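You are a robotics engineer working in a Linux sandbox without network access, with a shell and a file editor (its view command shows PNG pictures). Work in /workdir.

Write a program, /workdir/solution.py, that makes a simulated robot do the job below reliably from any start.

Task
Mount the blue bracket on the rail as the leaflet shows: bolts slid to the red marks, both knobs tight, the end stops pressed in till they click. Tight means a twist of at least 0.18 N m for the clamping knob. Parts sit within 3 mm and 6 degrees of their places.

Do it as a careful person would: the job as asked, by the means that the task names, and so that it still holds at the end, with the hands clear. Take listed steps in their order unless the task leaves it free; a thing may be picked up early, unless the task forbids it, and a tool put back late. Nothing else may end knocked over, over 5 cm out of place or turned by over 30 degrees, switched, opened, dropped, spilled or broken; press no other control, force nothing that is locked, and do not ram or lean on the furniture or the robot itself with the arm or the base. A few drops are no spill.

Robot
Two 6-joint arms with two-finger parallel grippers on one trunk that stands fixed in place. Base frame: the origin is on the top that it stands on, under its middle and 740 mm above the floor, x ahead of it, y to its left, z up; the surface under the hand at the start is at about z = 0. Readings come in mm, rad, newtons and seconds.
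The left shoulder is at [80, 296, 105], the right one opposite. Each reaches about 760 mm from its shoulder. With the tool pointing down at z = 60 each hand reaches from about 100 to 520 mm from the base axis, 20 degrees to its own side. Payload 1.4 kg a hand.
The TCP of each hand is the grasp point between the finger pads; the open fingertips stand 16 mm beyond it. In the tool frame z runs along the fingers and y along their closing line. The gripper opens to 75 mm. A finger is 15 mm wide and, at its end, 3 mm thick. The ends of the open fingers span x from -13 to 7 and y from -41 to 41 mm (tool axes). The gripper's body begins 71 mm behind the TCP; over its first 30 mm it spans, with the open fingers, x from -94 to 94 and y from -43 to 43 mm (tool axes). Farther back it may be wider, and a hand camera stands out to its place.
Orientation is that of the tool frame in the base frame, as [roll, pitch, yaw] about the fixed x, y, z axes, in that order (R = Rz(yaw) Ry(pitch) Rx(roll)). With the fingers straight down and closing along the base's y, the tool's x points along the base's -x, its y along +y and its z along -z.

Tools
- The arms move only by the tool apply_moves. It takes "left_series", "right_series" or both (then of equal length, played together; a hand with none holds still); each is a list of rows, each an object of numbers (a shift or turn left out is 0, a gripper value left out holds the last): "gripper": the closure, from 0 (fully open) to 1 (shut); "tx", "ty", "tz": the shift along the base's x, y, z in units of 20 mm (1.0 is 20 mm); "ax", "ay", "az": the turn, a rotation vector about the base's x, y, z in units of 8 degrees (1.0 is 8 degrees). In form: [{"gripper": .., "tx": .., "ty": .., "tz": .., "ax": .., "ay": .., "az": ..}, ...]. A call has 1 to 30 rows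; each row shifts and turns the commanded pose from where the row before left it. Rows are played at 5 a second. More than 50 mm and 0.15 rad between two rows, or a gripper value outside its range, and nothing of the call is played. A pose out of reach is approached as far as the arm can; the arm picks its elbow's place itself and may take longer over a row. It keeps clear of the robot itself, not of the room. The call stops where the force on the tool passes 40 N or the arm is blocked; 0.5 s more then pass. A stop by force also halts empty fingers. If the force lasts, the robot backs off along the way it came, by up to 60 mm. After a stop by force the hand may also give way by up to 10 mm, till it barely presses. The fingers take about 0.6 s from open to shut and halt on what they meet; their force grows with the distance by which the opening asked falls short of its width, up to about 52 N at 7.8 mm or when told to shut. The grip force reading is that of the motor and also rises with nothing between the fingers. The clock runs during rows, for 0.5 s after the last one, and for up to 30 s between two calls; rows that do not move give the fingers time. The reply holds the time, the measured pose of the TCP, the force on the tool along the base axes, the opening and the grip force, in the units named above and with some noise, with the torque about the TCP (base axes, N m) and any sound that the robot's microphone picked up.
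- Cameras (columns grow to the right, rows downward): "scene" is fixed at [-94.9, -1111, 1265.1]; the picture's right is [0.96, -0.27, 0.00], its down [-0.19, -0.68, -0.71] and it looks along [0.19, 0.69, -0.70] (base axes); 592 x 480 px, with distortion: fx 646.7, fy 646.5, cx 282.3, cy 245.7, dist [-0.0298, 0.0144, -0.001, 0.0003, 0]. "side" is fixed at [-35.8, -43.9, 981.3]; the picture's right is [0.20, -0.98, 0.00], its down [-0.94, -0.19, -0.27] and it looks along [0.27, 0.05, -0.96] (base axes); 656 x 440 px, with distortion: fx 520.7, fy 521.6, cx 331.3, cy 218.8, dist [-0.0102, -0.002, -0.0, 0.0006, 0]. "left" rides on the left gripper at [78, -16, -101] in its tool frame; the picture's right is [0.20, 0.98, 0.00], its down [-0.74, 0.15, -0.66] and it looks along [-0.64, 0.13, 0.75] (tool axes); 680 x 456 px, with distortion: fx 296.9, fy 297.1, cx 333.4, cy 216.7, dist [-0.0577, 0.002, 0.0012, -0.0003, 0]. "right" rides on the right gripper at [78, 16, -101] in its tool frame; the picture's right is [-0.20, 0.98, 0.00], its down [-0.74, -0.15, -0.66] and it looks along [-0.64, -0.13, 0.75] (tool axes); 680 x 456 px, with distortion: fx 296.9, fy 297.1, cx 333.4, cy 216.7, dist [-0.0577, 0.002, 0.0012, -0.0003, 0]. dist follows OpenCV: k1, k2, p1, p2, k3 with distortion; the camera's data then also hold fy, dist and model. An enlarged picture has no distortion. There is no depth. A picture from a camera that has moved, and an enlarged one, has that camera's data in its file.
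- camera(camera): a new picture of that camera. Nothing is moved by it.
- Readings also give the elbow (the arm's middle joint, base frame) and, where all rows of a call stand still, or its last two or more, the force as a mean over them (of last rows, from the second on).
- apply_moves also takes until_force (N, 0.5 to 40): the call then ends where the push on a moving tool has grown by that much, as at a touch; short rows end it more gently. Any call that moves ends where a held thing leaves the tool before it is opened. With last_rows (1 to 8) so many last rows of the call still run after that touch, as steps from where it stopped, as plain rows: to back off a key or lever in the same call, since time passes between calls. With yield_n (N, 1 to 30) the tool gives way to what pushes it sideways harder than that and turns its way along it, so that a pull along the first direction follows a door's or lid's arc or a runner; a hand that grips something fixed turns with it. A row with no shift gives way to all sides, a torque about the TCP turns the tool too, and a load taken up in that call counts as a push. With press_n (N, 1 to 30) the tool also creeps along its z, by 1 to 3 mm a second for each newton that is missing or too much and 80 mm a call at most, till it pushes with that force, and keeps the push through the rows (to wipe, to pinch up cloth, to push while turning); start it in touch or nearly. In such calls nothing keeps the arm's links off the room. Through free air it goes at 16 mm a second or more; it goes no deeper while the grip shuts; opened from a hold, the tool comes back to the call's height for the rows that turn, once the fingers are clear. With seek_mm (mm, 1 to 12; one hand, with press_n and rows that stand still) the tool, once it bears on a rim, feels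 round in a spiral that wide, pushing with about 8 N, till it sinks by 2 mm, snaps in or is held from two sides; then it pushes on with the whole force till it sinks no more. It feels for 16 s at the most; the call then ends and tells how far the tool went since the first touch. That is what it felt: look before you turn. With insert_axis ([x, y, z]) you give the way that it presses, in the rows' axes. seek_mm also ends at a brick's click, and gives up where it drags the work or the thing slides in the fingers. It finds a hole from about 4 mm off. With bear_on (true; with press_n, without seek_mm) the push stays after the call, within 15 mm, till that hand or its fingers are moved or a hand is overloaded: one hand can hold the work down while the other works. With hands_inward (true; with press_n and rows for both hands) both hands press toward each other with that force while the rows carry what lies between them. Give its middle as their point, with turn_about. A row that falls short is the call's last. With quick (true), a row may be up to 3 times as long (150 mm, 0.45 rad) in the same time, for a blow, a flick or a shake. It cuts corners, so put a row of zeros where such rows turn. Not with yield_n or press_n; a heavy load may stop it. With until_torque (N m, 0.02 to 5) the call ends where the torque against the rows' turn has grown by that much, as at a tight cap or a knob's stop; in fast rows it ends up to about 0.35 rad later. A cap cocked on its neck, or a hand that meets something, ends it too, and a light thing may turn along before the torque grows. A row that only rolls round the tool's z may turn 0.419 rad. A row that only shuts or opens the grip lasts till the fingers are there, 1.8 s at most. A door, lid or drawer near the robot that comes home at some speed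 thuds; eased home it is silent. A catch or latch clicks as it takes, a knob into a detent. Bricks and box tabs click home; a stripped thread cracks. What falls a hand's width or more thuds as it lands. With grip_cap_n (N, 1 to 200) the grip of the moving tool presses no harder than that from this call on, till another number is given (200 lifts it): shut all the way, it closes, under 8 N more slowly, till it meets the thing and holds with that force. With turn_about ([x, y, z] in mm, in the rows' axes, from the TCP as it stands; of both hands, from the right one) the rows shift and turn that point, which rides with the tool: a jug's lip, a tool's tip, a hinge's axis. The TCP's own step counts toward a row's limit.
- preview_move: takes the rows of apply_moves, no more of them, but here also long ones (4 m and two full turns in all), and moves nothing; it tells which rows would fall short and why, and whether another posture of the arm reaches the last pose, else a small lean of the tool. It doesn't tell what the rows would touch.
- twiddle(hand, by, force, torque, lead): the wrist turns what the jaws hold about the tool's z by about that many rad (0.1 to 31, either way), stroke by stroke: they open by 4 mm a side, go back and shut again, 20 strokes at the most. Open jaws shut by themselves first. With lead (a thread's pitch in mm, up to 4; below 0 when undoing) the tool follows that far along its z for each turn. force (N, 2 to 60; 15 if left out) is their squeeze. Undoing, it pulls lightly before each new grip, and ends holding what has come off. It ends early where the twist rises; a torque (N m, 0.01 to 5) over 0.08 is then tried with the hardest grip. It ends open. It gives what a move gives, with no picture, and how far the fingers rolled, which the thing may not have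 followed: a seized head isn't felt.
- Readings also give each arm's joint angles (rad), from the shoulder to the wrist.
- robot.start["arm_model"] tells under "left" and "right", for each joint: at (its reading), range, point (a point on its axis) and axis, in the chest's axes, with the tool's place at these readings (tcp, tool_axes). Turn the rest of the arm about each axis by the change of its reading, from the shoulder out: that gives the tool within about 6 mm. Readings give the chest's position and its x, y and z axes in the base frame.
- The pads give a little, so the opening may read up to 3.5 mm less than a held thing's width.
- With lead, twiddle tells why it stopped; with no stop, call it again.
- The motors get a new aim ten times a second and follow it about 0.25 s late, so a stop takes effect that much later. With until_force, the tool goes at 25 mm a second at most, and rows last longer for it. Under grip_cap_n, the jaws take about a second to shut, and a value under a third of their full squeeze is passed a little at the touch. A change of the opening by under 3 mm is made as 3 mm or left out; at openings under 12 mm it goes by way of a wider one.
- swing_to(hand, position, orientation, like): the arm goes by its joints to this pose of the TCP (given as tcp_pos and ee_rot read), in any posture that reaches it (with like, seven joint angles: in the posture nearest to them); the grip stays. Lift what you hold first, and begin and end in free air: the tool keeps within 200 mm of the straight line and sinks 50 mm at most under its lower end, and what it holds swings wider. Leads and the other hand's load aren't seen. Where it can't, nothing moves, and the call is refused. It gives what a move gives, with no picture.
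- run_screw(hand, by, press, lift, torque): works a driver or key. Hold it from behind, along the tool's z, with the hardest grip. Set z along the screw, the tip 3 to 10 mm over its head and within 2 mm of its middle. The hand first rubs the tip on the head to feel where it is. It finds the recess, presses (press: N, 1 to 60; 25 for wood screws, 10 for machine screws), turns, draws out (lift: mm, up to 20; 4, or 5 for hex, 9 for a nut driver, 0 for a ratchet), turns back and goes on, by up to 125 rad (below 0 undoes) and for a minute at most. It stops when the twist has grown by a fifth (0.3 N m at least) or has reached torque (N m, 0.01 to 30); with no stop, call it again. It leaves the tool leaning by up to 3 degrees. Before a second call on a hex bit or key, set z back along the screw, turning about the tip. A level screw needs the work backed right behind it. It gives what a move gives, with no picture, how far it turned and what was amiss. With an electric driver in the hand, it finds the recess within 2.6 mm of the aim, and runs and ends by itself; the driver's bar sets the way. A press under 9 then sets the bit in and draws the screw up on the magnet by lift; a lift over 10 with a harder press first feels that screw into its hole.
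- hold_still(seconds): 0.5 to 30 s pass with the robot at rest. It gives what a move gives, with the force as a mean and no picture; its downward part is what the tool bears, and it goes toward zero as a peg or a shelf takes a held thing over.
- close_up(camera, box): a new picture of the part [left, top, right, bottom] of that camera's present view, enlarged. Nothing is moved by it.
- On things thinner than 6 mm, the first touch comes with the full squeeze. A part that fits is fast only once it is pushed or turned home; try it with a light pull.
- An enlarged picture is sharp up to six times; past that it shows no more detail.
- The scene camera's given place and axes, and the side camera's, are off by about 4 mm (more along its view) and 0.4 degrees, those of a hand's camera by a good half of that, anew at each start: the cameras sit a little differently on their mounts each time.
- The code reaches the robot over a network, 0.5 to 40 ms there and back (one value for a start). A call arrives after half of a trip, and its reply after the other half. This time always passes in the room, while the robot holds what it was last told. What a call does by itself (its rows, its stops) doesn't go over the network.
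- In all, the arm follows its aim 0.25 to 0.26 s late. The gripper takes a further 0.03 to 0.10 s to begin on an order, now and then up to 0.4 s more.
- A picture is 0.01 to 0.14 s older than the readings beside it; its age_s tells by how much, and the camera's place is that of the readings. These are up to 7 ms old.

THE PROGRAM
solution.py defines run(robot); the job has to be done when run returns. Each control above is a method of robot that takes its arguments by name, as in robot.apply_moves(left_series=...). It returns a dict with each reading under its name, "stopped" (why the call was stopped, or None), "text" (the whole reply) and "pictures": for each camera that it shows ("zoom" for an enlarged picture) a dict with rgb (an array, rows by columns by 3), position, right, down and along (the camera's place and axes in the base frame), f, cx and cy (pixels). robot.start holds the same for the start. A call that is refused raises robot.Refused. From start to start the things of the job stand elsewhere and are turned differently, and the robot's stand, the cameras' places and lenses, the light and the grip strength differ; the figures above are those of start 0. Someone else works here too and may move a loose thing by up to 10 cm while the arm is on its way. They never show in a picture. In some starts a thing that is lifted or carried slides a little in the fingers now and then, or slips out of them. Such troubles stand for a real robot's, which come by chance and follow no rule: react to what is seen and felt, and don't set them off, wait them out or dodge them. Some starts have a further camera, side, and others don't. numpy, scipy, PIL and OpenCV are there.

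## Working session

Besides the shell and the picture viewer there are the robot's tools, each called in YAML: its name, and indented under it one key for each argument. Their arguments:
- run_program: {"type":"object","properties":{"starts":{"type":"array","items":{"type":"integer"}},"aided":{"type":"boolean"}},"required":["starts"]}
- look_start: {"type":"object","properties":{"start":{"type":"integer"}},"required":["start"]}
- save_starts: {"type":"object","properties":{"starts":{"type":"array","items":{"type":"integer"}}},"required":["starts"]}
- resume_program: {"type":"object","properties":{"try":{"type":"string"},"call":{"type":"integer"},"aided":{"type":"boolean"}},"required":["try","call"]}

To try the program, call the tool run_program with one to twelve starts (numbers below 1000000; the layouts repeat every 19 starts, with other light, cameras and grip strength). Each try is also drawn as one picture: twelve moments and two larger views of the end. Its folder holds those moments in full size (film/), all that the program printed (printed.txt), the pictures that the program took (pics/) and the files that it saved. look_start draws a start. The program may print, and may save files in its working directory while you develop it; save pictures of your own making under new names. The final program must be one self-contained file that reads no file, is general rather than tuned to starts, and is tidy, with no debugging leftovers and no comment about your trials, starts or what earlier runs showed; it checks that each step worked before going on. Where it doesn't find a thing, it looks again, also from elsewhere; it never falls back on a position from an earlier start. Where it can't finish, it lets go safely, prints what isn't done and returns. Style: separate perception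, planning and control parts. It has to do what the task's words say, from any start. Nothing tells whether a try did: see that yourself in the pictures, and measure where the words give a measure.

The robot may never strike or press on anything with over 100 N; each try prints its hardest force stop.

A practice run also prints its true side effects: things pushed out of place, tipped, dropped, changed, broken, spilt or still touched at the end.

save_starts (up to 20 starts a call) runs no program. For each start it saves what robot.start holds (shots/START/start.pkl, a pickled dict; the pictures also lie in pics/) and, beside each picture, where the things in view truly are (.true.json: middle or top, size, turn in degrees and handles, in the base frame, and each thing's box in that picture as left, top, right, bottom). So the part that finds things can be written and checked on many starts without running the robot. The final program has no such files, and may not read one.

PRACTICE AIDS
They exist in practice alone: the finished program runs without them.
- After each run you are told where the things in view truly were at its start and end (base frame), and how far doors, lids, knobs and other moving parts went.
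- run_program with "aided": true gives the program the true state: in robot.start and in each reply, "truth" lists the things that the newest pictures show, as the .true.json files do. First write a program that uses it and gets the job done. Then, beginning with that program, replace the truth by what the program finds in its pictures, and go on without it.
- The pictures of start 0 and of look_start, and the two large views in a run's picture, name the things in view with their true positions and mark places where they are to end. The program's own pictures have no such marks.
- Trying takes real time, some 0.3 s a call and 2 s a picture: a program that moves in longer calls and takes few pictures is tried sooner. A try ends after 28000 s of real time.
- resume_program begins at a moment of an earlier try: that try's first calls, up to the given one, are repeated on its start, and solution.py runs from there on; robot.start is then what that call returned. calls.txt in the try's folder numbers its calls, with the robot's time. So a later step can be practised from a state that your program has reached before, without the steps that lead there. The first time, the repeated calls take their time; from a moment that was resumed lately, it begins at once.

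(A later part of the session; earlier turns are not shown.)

```bash
cd /workdir && grep -nE "^\[(17[4-9]|18[0-9]|20[5-9]|21[01]|23[0-3]|34[5-9]|35[0-2]) " runs/034_start91/dev.log | grep -vE "reach" | cut -c1-170; python dev/show.py 034_start91 tmp/m.png 178 181 184 207 211 233 254 295 298 325 348 352
```

```text
197:[174 314s/437]     sight BOLT pic 174 sup 0.44 col 0.79 strain 1.0 score 0.75 [158.6 116.3  57. ] tilt 0.3 0.0s
198:[174 314s/437] mounted bolt -1 0.75 [-0.8 -0.3  0.   2.  -0.2 -1.7]
199:[174 314s/437] DONE bolt -1
200:[174 314s/437] STEP [('bolt', 1)] 
201:[174 314s/460] plan bolt left 22.6 end 0 lean 39 [168.1 441.9  53.2] 22.0 [300.  471.5  30.8]
202:[178 335s/477]     locate BOLT pic 178 sup 0.40 col 0.80 strain 1.2 score 0.72 [168.5 421.2   2.3] tilt 108.0 0.6s
203:[178 335s/477]     sight BOLT pic 178 sup 0.27 col 0.50 strain 3.5 score 0.45 [167.7 426.1   4.4] tilt 113.8 0.0s
204:[178 335s/477]     settled BOLT pic 178 sup 0.38 col 0.80 strain 0.8 score 0.70 [168.5 421.2   2.1] tilt 107.1 0.0s
205:[178 335s/490] plan bolt left 28.9 end 0 lean 2 [166.6 429.5  49.8] 22.0 [302.7 -34.2  16.6]
206:[181 352s/502]     locate BOLT pic 181 sup 0.57 col 0.76 strain 1.3 score 0.87 [169.3 424.4   7.9] tilt 106.0 0.5s
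207:[181 352s/502]     sight BOLT pic 181 sup 0.26 col 0.44 strain 0.9 score 0.44 [169.9 421.2   5. ] tilt 104.5 0.0s
208:[181 352s/502]     settled BOLT pic 181 sup 0.56 col 0.75 strain 0.6 score 0.86 [169.3 424.4   7.9] tilt 106.4 0.0s
209:[181 352s/515] plan bolt left 22.1 end 0 lean 39 [166.  440.   55.2] 22.0 [300.  471.5  30.8]
210:[184 368s/529]     locate BOLT pic 184 sup 0.41 col 0.80 strain 1.4 score 0.72 [168.  421.7   3.2] tilt 107.9 0.6s
211:[184 368s/529]     sight BOLT pic 184 sup 0.40 col 0.77 strain 0.2 score 0.71 [168.1 423.    7.7] tilt 106.0 0.0s
212:[184 368s/529]     settled BOLT pic 184 sup 0.41 col 0.77 strain 0.5 score 0.72 [168.3 423.    8.9] tilt 106.9 0.0s
213:[184 368s/558] plan bolt left 21.5 end 0 lean 32 [165.2 437.   56.5] 22.0 [287.6 487.2  16.5]
242:[207 430s/614]     locate BOLT pic 207 sup 0.47 col 0.77 strain 0.4 score 0.77 [302.2 478.1   4.9] tilt 106.3 0.6s
243:[207 430s/614]     sight BOLT pic 207 sup 0.46 col 0.77 strain 0.4 score 0.77 [302.1 478.2   5.6] tilt 106.2 0.0s
244:[207 430s/614]     settled BOLT pic 207 sup 0.45 col 0.77 strain 0.2 score 0.76 [302.2 478.1   5.1] tilt 106.5 0.0s
245:[207 430s/614] STEP [('bolt', 1)] 
246:[207 430s/636] plan bolt left 20.0 end 0 lean 47 [284.8 488.2  51.4] 22.0 [294.5 483.2  33.3]
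247:[211 451s/650]     locate BOLT pic 211 sup 0.24 col 0.20 strain 0.4 score 0.32 [322.5 467.6   4.4] tilt 103.5 0.6s
248:[211 451s/650]     sight BOLT pic 211 sup 0.20 col -0.13 strain 2.2 score 0.14 [302.9 478.3   5.4] tilt 112.8 0.0s
249:[211 451s/650]     sight BOLT pic 211 sup 0.27 col 0.20 strain 2.3 score 0.34 [323.4 467.    4.4] tilt 99.7 0.0s
250:[211 451s/650]     sight BOLT pic 211 sup 0.16 col 0.17 strain 3.6 score 0.21 [323.5 468.    5.2] tilt 102.9 0.0s
251:[211 451s/650]     sight BOLT pic 211 sup 0.12 col -0.02 strain 0.6 score 0.10 [323.2 467.7   5.7] tilt 90.8 0.0s
252:[211 451s/650]     sight BOLT pic 211 sup 0.25 col 0.21 strain 1.7 score 0.32 [323.  467.4   4.2] tilt 106.5 0.0s
253:[211 451s/650]     sight BOLT pic 211 sup 0.17 col 0.19 strain 3.2 score 0.23 [322.5 468.1   4.5] tilt 124.8 0.0s
254:[211 451s/650]     sight BOLT pic 211 sup 0.06 col -0.01 strain 0.7 score 0.05 [322.9 467.7   5.7] tilt 127.6 0.0s
255:[211 451s/650]     sight BOLT pic 211 sup 0.21 col 0.18 strain 0.1 score 0.28 [321.7 468.3   4.5] tilt 121.8 0.0s
256:[211 451s/650]     sight BOLT pic 211 sup 0.20 col 0.18 strain 0.5 score 0.27 [320.4 469.    5.8] tilt 135.6 0.0s
257:[211 451s/650]     sight BOLT pic 211 sup 0.18 col 0.09 strain 0.5 score 0.22 [322.9 468.1   1.8] tilt 159.1 0.0s
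258:[211 451s/650]     sight BOLT pic 211 sup 0.23 col 0.21 strain 2.0 score 0.31 [323.8 468.3   4.1] tilt 106.9 0.0s
259:[211 451s/650]     sight BOLT pic 211 sup 0.12 col 0.16 strain 0.3 score 0.18 [322.5 467.6   5.2] tilt 126.3 0.0s
260:[211 451s/650]     sight BOLT pic 211 sup 0.08 col -0.07 strain 0.9 score 0.05 [321.7 467.    1.6] tilt 137.5 0.0s
261:[211 451s/651]     sight BOLT pic 211 sup 0.22 col 0.23 strain 1.3 score 0.30 [324.3 467.5   4.3] tilt 100.5 0.0s
262:[211 451s/651]     sight BOLT pic 211 sup 0.13 col 0.12 strain 0.7 score 0.18 [322.3 466.9   5. ] tilt 100.8 0.0s
263:[211 451s/651]     sight BOLT pic 211 sup 0.12 col 0.02 strain 0.8 score 0.12 [322.8 465.6   3.7] tilt 97.1 0.0s
264:[211 451s/651]     sight BOLT pic 211 sup 0.24 col 0.14 strain 0.8 score 0.29 [323.4 467.8   5.2] tilt 85.1 0.0s
265:[211 451s/651]     sight BOLT pic 211 sup 0.24 col 0.14 strain 1.0 score 0.29 [323.1 467.3   5.7] tilt 82.8 0.0s
266:[211 451s/651]     sight BOLT pic 211 sup 0.14 col 0.07 strain 1.0 score 0.16 [322.8 466.4   3.6] tilt 73.9 0.0s
267:[211 451s/651]     sight BOLT pic 211 sup 0.27 col 0.09 strain 0.5 score 0.30 [323.5 468.2   5.7] tilt 83.7 0.0s
268:[211 451s/651]     sight BOLT pic 211 sup 0.19 col 0.17 strain 0.7 score 0.26 [324.  468.    3.5] tilt 74.7 0.0s
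269:[211 451s/651]     sight BOLT pic 211 sup 0.15 col 0.05 strain 0.8 score 0.17 [322.4 470.4   2.3] tilt 51.0 0.0s
270:[211 451s/651]     sight BOLT pic 211 sup 0.24 col 0.08 strain 0.7 score 0.26 [322.8 468.3   5.7] tilt 86.0 0.0s
271:[211 451s/651]     sight BOLT pic 211 sup 0.25 col 0.07 strain 2.4 score 0.27 [323.2 468.2   6.1] tilt 83.2 0.0s
272:[211 451s/651]     sight BOLT pic 211 sup 0.13 col -0.01 strain 0.3 score 0.13 [322.3 468.2   3.2] tilt 71.8 0.0s
273:[211 451s/651]     sight BOLT pic 211 sup 0.28 col 0.20 strain 0.0 score 0.36 [323.9 466.8   4.2] tilt 99.7 0.0s
274:[211 451s/651]     settled BOLT pic 211 sup 0.25 col 0.21 strain 0.1 score 0.33 [322.9 467.4   4.2] tilt 106.7 0.0s
275:[211 451s/651] TROUBLE the bolt isn't where it was
276:[211 451s/651] STEP [('bolt', 1)] troubled
308:[233 510s/707]     locate BOLT pic 233 sup 0.15 col 0.32 strain 0.3 score 0.27 [303.1 490.2   9. ] tilt 2.3 0.6s
309:[233 510s/707]     sight BOLT pic 233 sup 0.13 col -0.19 strain 1.3 score 0.05 [302.8 478.9  -1.1] tilt 105.9 0.0s
310:[233 510s/707] TROUBLE the bolt isn't where it was
311:[233 510s/707] STEP [('bolt', 1)] troubled
512:[345 808s/1013]     locate BOLT pic 345 sup 0.37 col 0.70 strain 2.1 score 0.64 [303.2 478.1   8.8] tilt 105.8 0.5s
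513:[345 808s/1013]     sight BOLT pic 345 sup 0.38 col 0.74 strain 3.9 score 0.65 [304.4 480.3   1.6] tilt 106.4 0.0s
514:[345 808s/1013]     sight BOLT pic 345 sup 0.24 col 0.69 strain 4.5 score 0.49 [303.4 478.4   8.1] tilt 105.8 0.0s
515:[345 808s/1013]     sight BOLT pic 345 sup 0.13 col 0.67 strain 1.3 score 0.39 [304.9 479.8   5.8] tilt 103.7 0.0s
516:[345 808s/1013]     sight BOLT pic 345 sup 0.38 col 0.73 strain 3.9 score 0.66 [304.4 480.3   1.6] tilt 106.5 0.0s
517:[345 808s/1013]     sight BOLT pic 345 sup 0.14 col 0.57 strain 1.3 score 0.36 [303.3 479.6   5.6] tilt 122.1 0.0s
518:[345 808s/1013]     sight BOLT pic 345 sup 0.10 col 0.51 strain 1.4 score 0.30 [302.8 478.    7.6] tilt 129.5 0.0s
519:[345 808s/1013]     sight BOLT pic 345 sup 0.20 col 0.59 strain 0.3 score 0.43 [302.8 478.9   7.8] tilt 122.7 0.0s
520:[345 808s/1013]     sight BOLT pic 345 sup 0.14 col 0.57 strain 1.0 score 0.36 [303.2 478.3   9.4] tilt 134.0 0.0s
521:[345 808s/1013]     sight BOLT pic 345 sup 0.12 col 0.47 strain 0.2 score 0.31 [304.6 477.7   9.6] tilt 153.8 0.0s
522:[345 808s/1013]     sight BOLT pic 345 sup 0.20 col 0.53 strain 0.6 score 0.41 [302.4 478.8   6.7] tilt 121.6 0.0s
523:[345 808s/1013]     sight BOLT pic 345 sup 0.17 col 0.50 strain 0.5 score 0.37 [301.6 477.6   7.3] tilt 127.3 0.0s
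524:[345 808s/1013]     sight BOLT pic 345 sup 0.17 col 0.35 strain 1.1 score 0.30 [301.7 476.9   8.9] tilt 133.0 0.0s
525:[345 808s/1013]     sight BOLT pic 345 sup 0.22 col 0.62 strain 0.6 score 0.47 [302.9 477.7   8.6] tilt 105.6 0.0s
526:[345 808s/1013]     sight BOLT pic 345 sup 0.15 col 0.45 strain 0.2 score 0.33 [302.6 477.2   8.3] tilt 104.2 0.0s
527:[345 808s/1013]     sight BOLT pic 345 sup 0.11 col 0.42 strain 0.9 score 0.27 [302.2 477.4   8.1] tilt 109.3 0.0s
528:[345 808s/1013]     sight BOLT pic 345 sup 0.16 col 0.50 strain 0.5 score 0.35 [304.8 476.7   6.6] tilt 91.4 0.0s
529:[345 808s/1013]     sight BOLT pic 345 sup 0.19 col 0.48 strain 0.4 score 0.38 [304.5 476.6   7.6] tilt 84.3 0.0s
530:[345 808s/1013]     sight BOLT pic 345 sup 0.26 col 0.62 strain 1.4 score 0.50 [303.5 479.2   5.7] tilt 73.1 0.0s
531:[345 808s/1013]     sight BOLT pic 345 sup 0.22 col 0.54 strain 0.6 score 0.44 [305.3 477.3   7.8] tilt 88.2 0.0s
532:[345 808s/1013]     sight BOLT pic 345 sup 0.17 col 0.55 strain 1.4 score 0.38 [304.5 476.8   9.5] tilt 85.0 0.0s
533:[345 808s/1014]     sight BOLT pic 345 sup 0.14 col 0.47 strain 0.6 score 0.33 [301.9 478.1   7.1] tilt 50.0 0.0s
534:[345 808s/1014]     sight BOLT pic 345 sup 0.36 col 0.72 strain 2.7 score 0.63 [303.8 479.4   4.7] tilt 106.0 0.0s
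535:[345 808s/1014]     sight BOLT pic 345 sup 0.18 col 0.51 strain 0.7 score 0.37 [305.3 477.4   7.6] tilt 87.4 0.0s
536:[345 808s/1014]     sight BOLT pic 345 sup 0.18 col 0.50 strain 2.9 score 0.36 [305.2 477.3   7.9] tilt 86.7 0.0s
537:[345 808s/1014]     sight BOLT pic 345 sup 0.38 col 0.74 strain 0.1 score 0.67 [304.6 480.8   0.2] tilt 106.5 0.0s
538:[345 808s/1014]     settled BOLT pic 345 sup 0.34 col 0.71 strain 0.9 score 0.62 [303.4 478.5   7.4] tilt 106.4 0.0s
539:[345 808s/1014] STEP [('bolt', 1)] 
540:[345 808s/1026] plan bolt left 21.6 end 0 lean 39 [290.  487.1  54.7] 22.0 [362.6 464.3  30.8]
541:[348 826s/1037]     locate BOLT pic 348 sup 0.44 col 0.76 strain 1.5 score 0.73 [302.9 475.6   2.3] tilt 106.6 0.6s
542:[348 826s/1037]     sight BOLT pic 348 sup 0.43 col 0.77 strain 1.2 score 0.73 [302.9 475.6   2.7] tilt 106.6 0.0s
543:[348 826s/1037]     settled BOLT pic 348 sup 0.43 col 0.76 strain 0.0 score 0.74 [302.9 475.6   2.4] tilt 106.7 0.0s
544:[348 826s/1049] plan bolt left 23.1 end 0 lean 47 [285.9 486.3  48.6] 22.0 [294.5 483.2  33.3]
545:[352 847s/1064]     locate BOLT pic 352 sup 0.23 col -0.02 strain 1.1 score 0.21 [319.1 469.2   2.5] tilt 106.7 0.5s
546:[352 847s/1064]     sight BOLT pic 352 sup 0.11 col -0.20 strain 0.3 score 0.03 [303.  476.3  -0.2] tilt 106.7 0.0s
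547:[352 847s/1064] TROUBLE the bolt isn't where it was
548:[352 847s/1064] STEP [('bolt', 1)] troubled
[178, 181, 184, 207, 211, 233, 254, 295, 298, 325, 348, 352]
```

View /workdir/tmp/m.png

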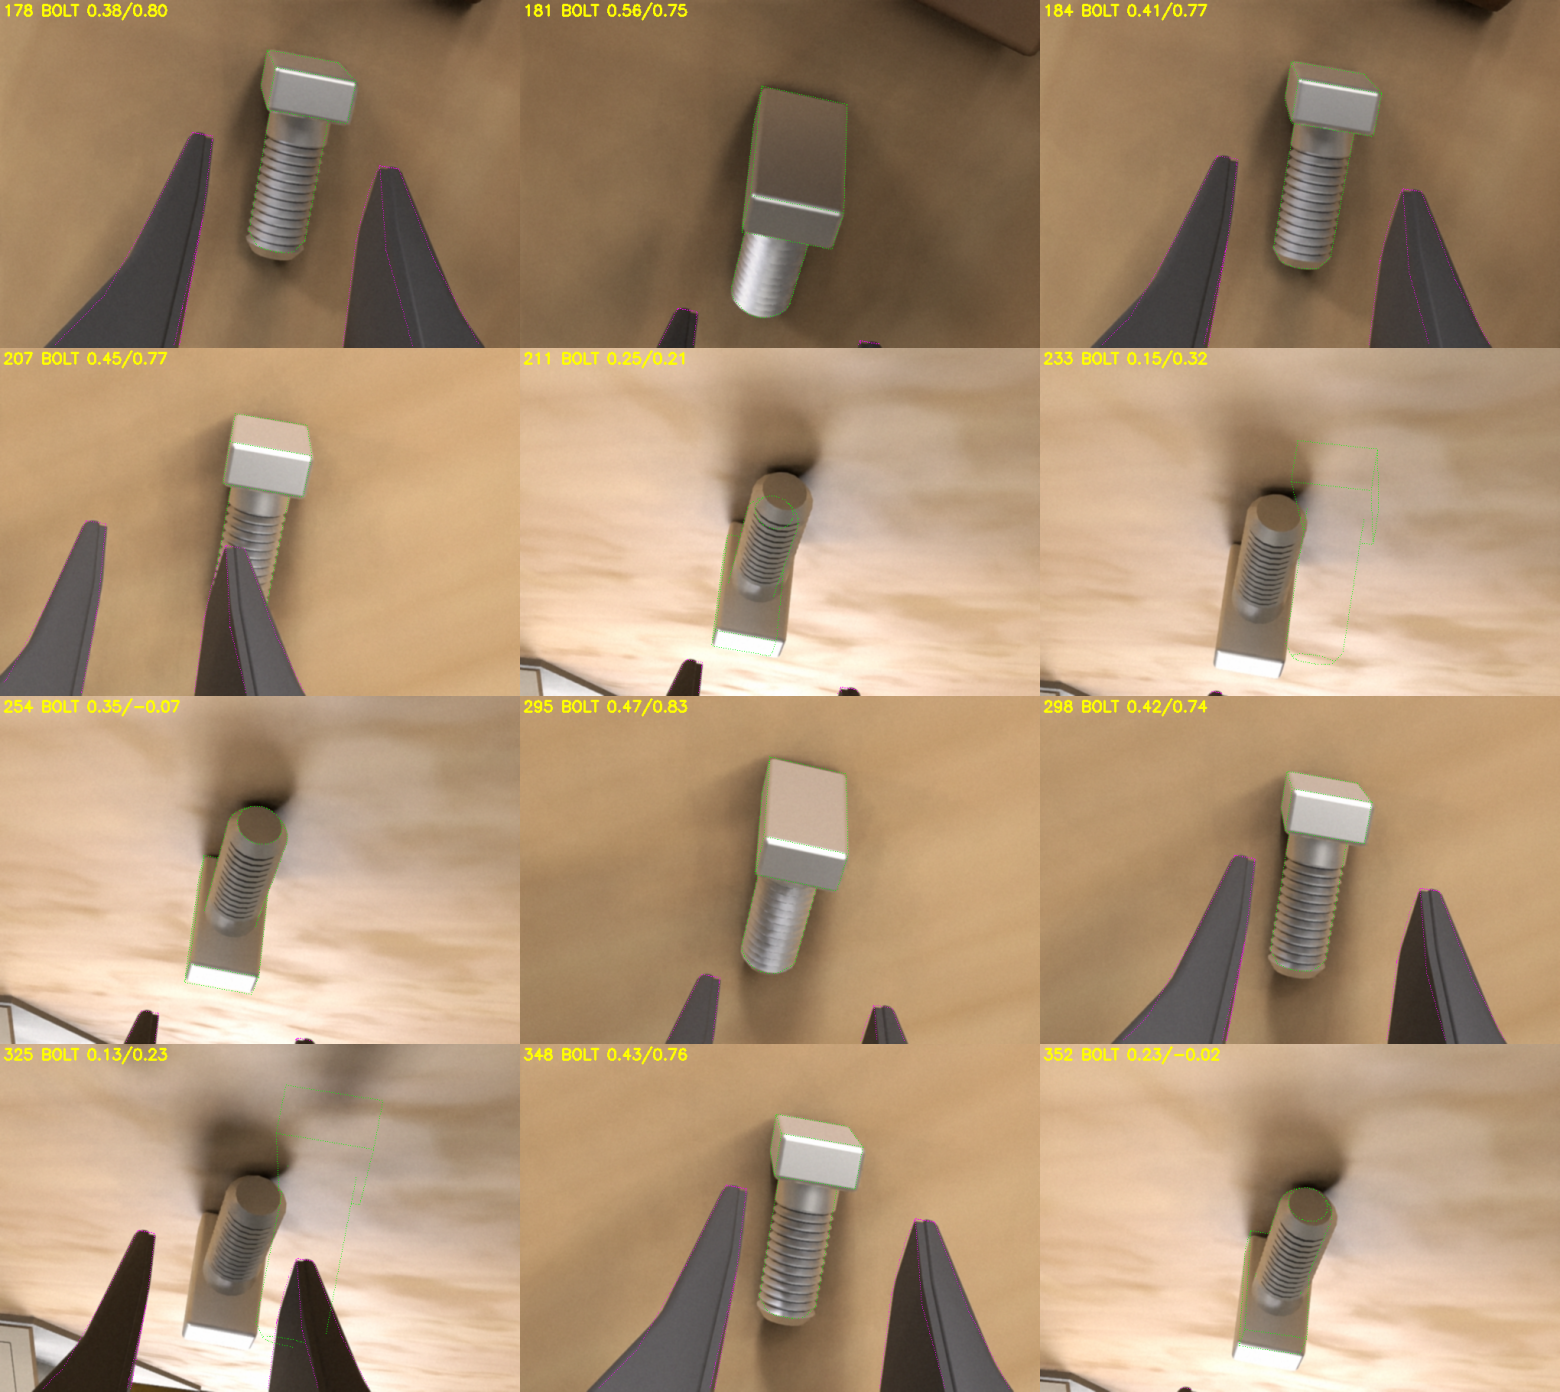

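```bash
cd /workdir; wc -l src/*.py; grep -n "def " src/g_job.py src/f_survey.py
```

```text
   218 src/a_geometry.py
   160 src/b_shapes.py
   476 src/c_perception.py
   557 src/d_planning.py
   280 src/e_control.py
   203 src/f_survey.py
   597 src/g_job.py
  2491 total
src/g_job.py:11:    def __init__(self, robot):
src/g_job.py:16:    def fetch(self, part, ends):
src/g_job.py:48:    def hover(self, arm, tool, opening):
src/g_job.py:53:    def refresh(self, arm, part):
src/g_job.py:62:    def shove(self, transfer, part):
src/g_job.py:72:    def take(self, transfer, part):
src/g_job.py:90:    def grasp(self, arm, kind, in_hand, width):
src/g_job.py:97:    def see_held(self, arm, others=()):
src/g_job.py:109:    def release(self, arm):
src/g_job.py:115:    def set_down(self, arm, tool):
src/g_job.py:131:    def see_rail(self, arm):
src/g_job.py:139:    def see_mounted(self, arm, kind, end):
src/g_job.py:158:    def confirm(self, kind, end):
src/g_job.py:172:    def carry(self, arm, end):
src/g_job.py:184:    def aim(self, arm, goal, height, tolerance):
src/g_job.py:193:    def meet(self, arm, kind, end, grasp, height, tolerance):
src/g_job.py:202:    def held_on(self, arm, rail):
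src/g_job.py:206:    def push(self, arm, rail, goal, step):
src/g_job.py:228:    def leave(self, arm, end, rail, height=None):
src/g_job.py:245:    def __init__(self, robot):
src/g_job.py:249:    def mount_bolt(self, arm, end):
src/g_job.py:263:    def slide_home(self, arm, end, rail):
src/g_job.py:277:    def adjust(self, kind, end):
src/g_job.py:288:    def enter(self, arm, end, tolerance, depth=4.0, angle=0.0):
src/g_job.py:307:    def mount_bracket(self, arm, end):
src/g_job.py:316:    def mount_washer(self, arm, end):
src/g_job.py:320:    def mount_stop(self, arm, end):
src/g_job.py:334:    def mount_knob(self, arm, end):
src/g_job.py:355:    def start_thread(self, arm, rail, first, last):
src/g_job.py:365:    def tighten(self, end):
src/g_job.py:385:    def stroke(self, arm, end, screw, start, finish):
src/g_job.py:422:    def press_in(self, end, attempt):
src/g_job.py:455:    def step(self):
src/g_job.py:459:    def learn(self, seen):
src/g_job.py:464:    def feel(self, twist, forward, stopped):
src/g_job.py:480:    def __init__(self, robot):
src/g_job.py:485:    def undone(self):
src/g_job.py:488:    def work(self):
src/g_job.py:500:    def step(self):
src/g_job.py:516:    def bring(self, kind, ends):
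src/g_job.py:536:    def finish(self, kind, end):
src/g_job.py:553:    def recover(self):
src/g_job.py:573:    def stand_clear(self):
src/g_job.py:590:def run(robot):
src/f_survey.py:13:def around(point, radius):
src/f_survey.py:20:    def __init__(self, robot):
src/f_survey.py:25:    def park(self, arm):
src/f_survey.py:28:    def use(self, arm):
src/f_survey.py:34:    def nearest_arms(self, place):
src/f_survey.py:38:    def view_from(self, arm, target, distance, least=15.0, rank=0):
src/f_survey.py:50:    def wake(self):
src/f_survey.py:57:    def search_rail(self, arm):
src/f_survey.py:68:    def calibrate_arms(self):
src/f_survey.py:89:    def rail_from(self, arm, posture):
src/f_survey.py:102:    def check_rail(self):
src/f_survey.py:111:    def find_leaflet(self):
src/f_survey.py:122:    def missing(self, kind):
src/f_survey.py:127:    def find_things(self):
src/f_survey.py:137:    def search(self, kind, near):
src/f_survey.py:147:    def scan(self, place, distance=290, rank=0, levels=(BOARD_TOP,)):
src/f_survey.py:160:    def note_bare(self, view):
src/f_survey.py:167:    def spot(self, arm, view, kind, level):
src/f_survey.py:182:    def within_reach(self, place):
src/f_survey.py:185:    def inspect(self, arm, kind, place, level):
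src/f_survey.py:192:    def find_boards(self, views):
```

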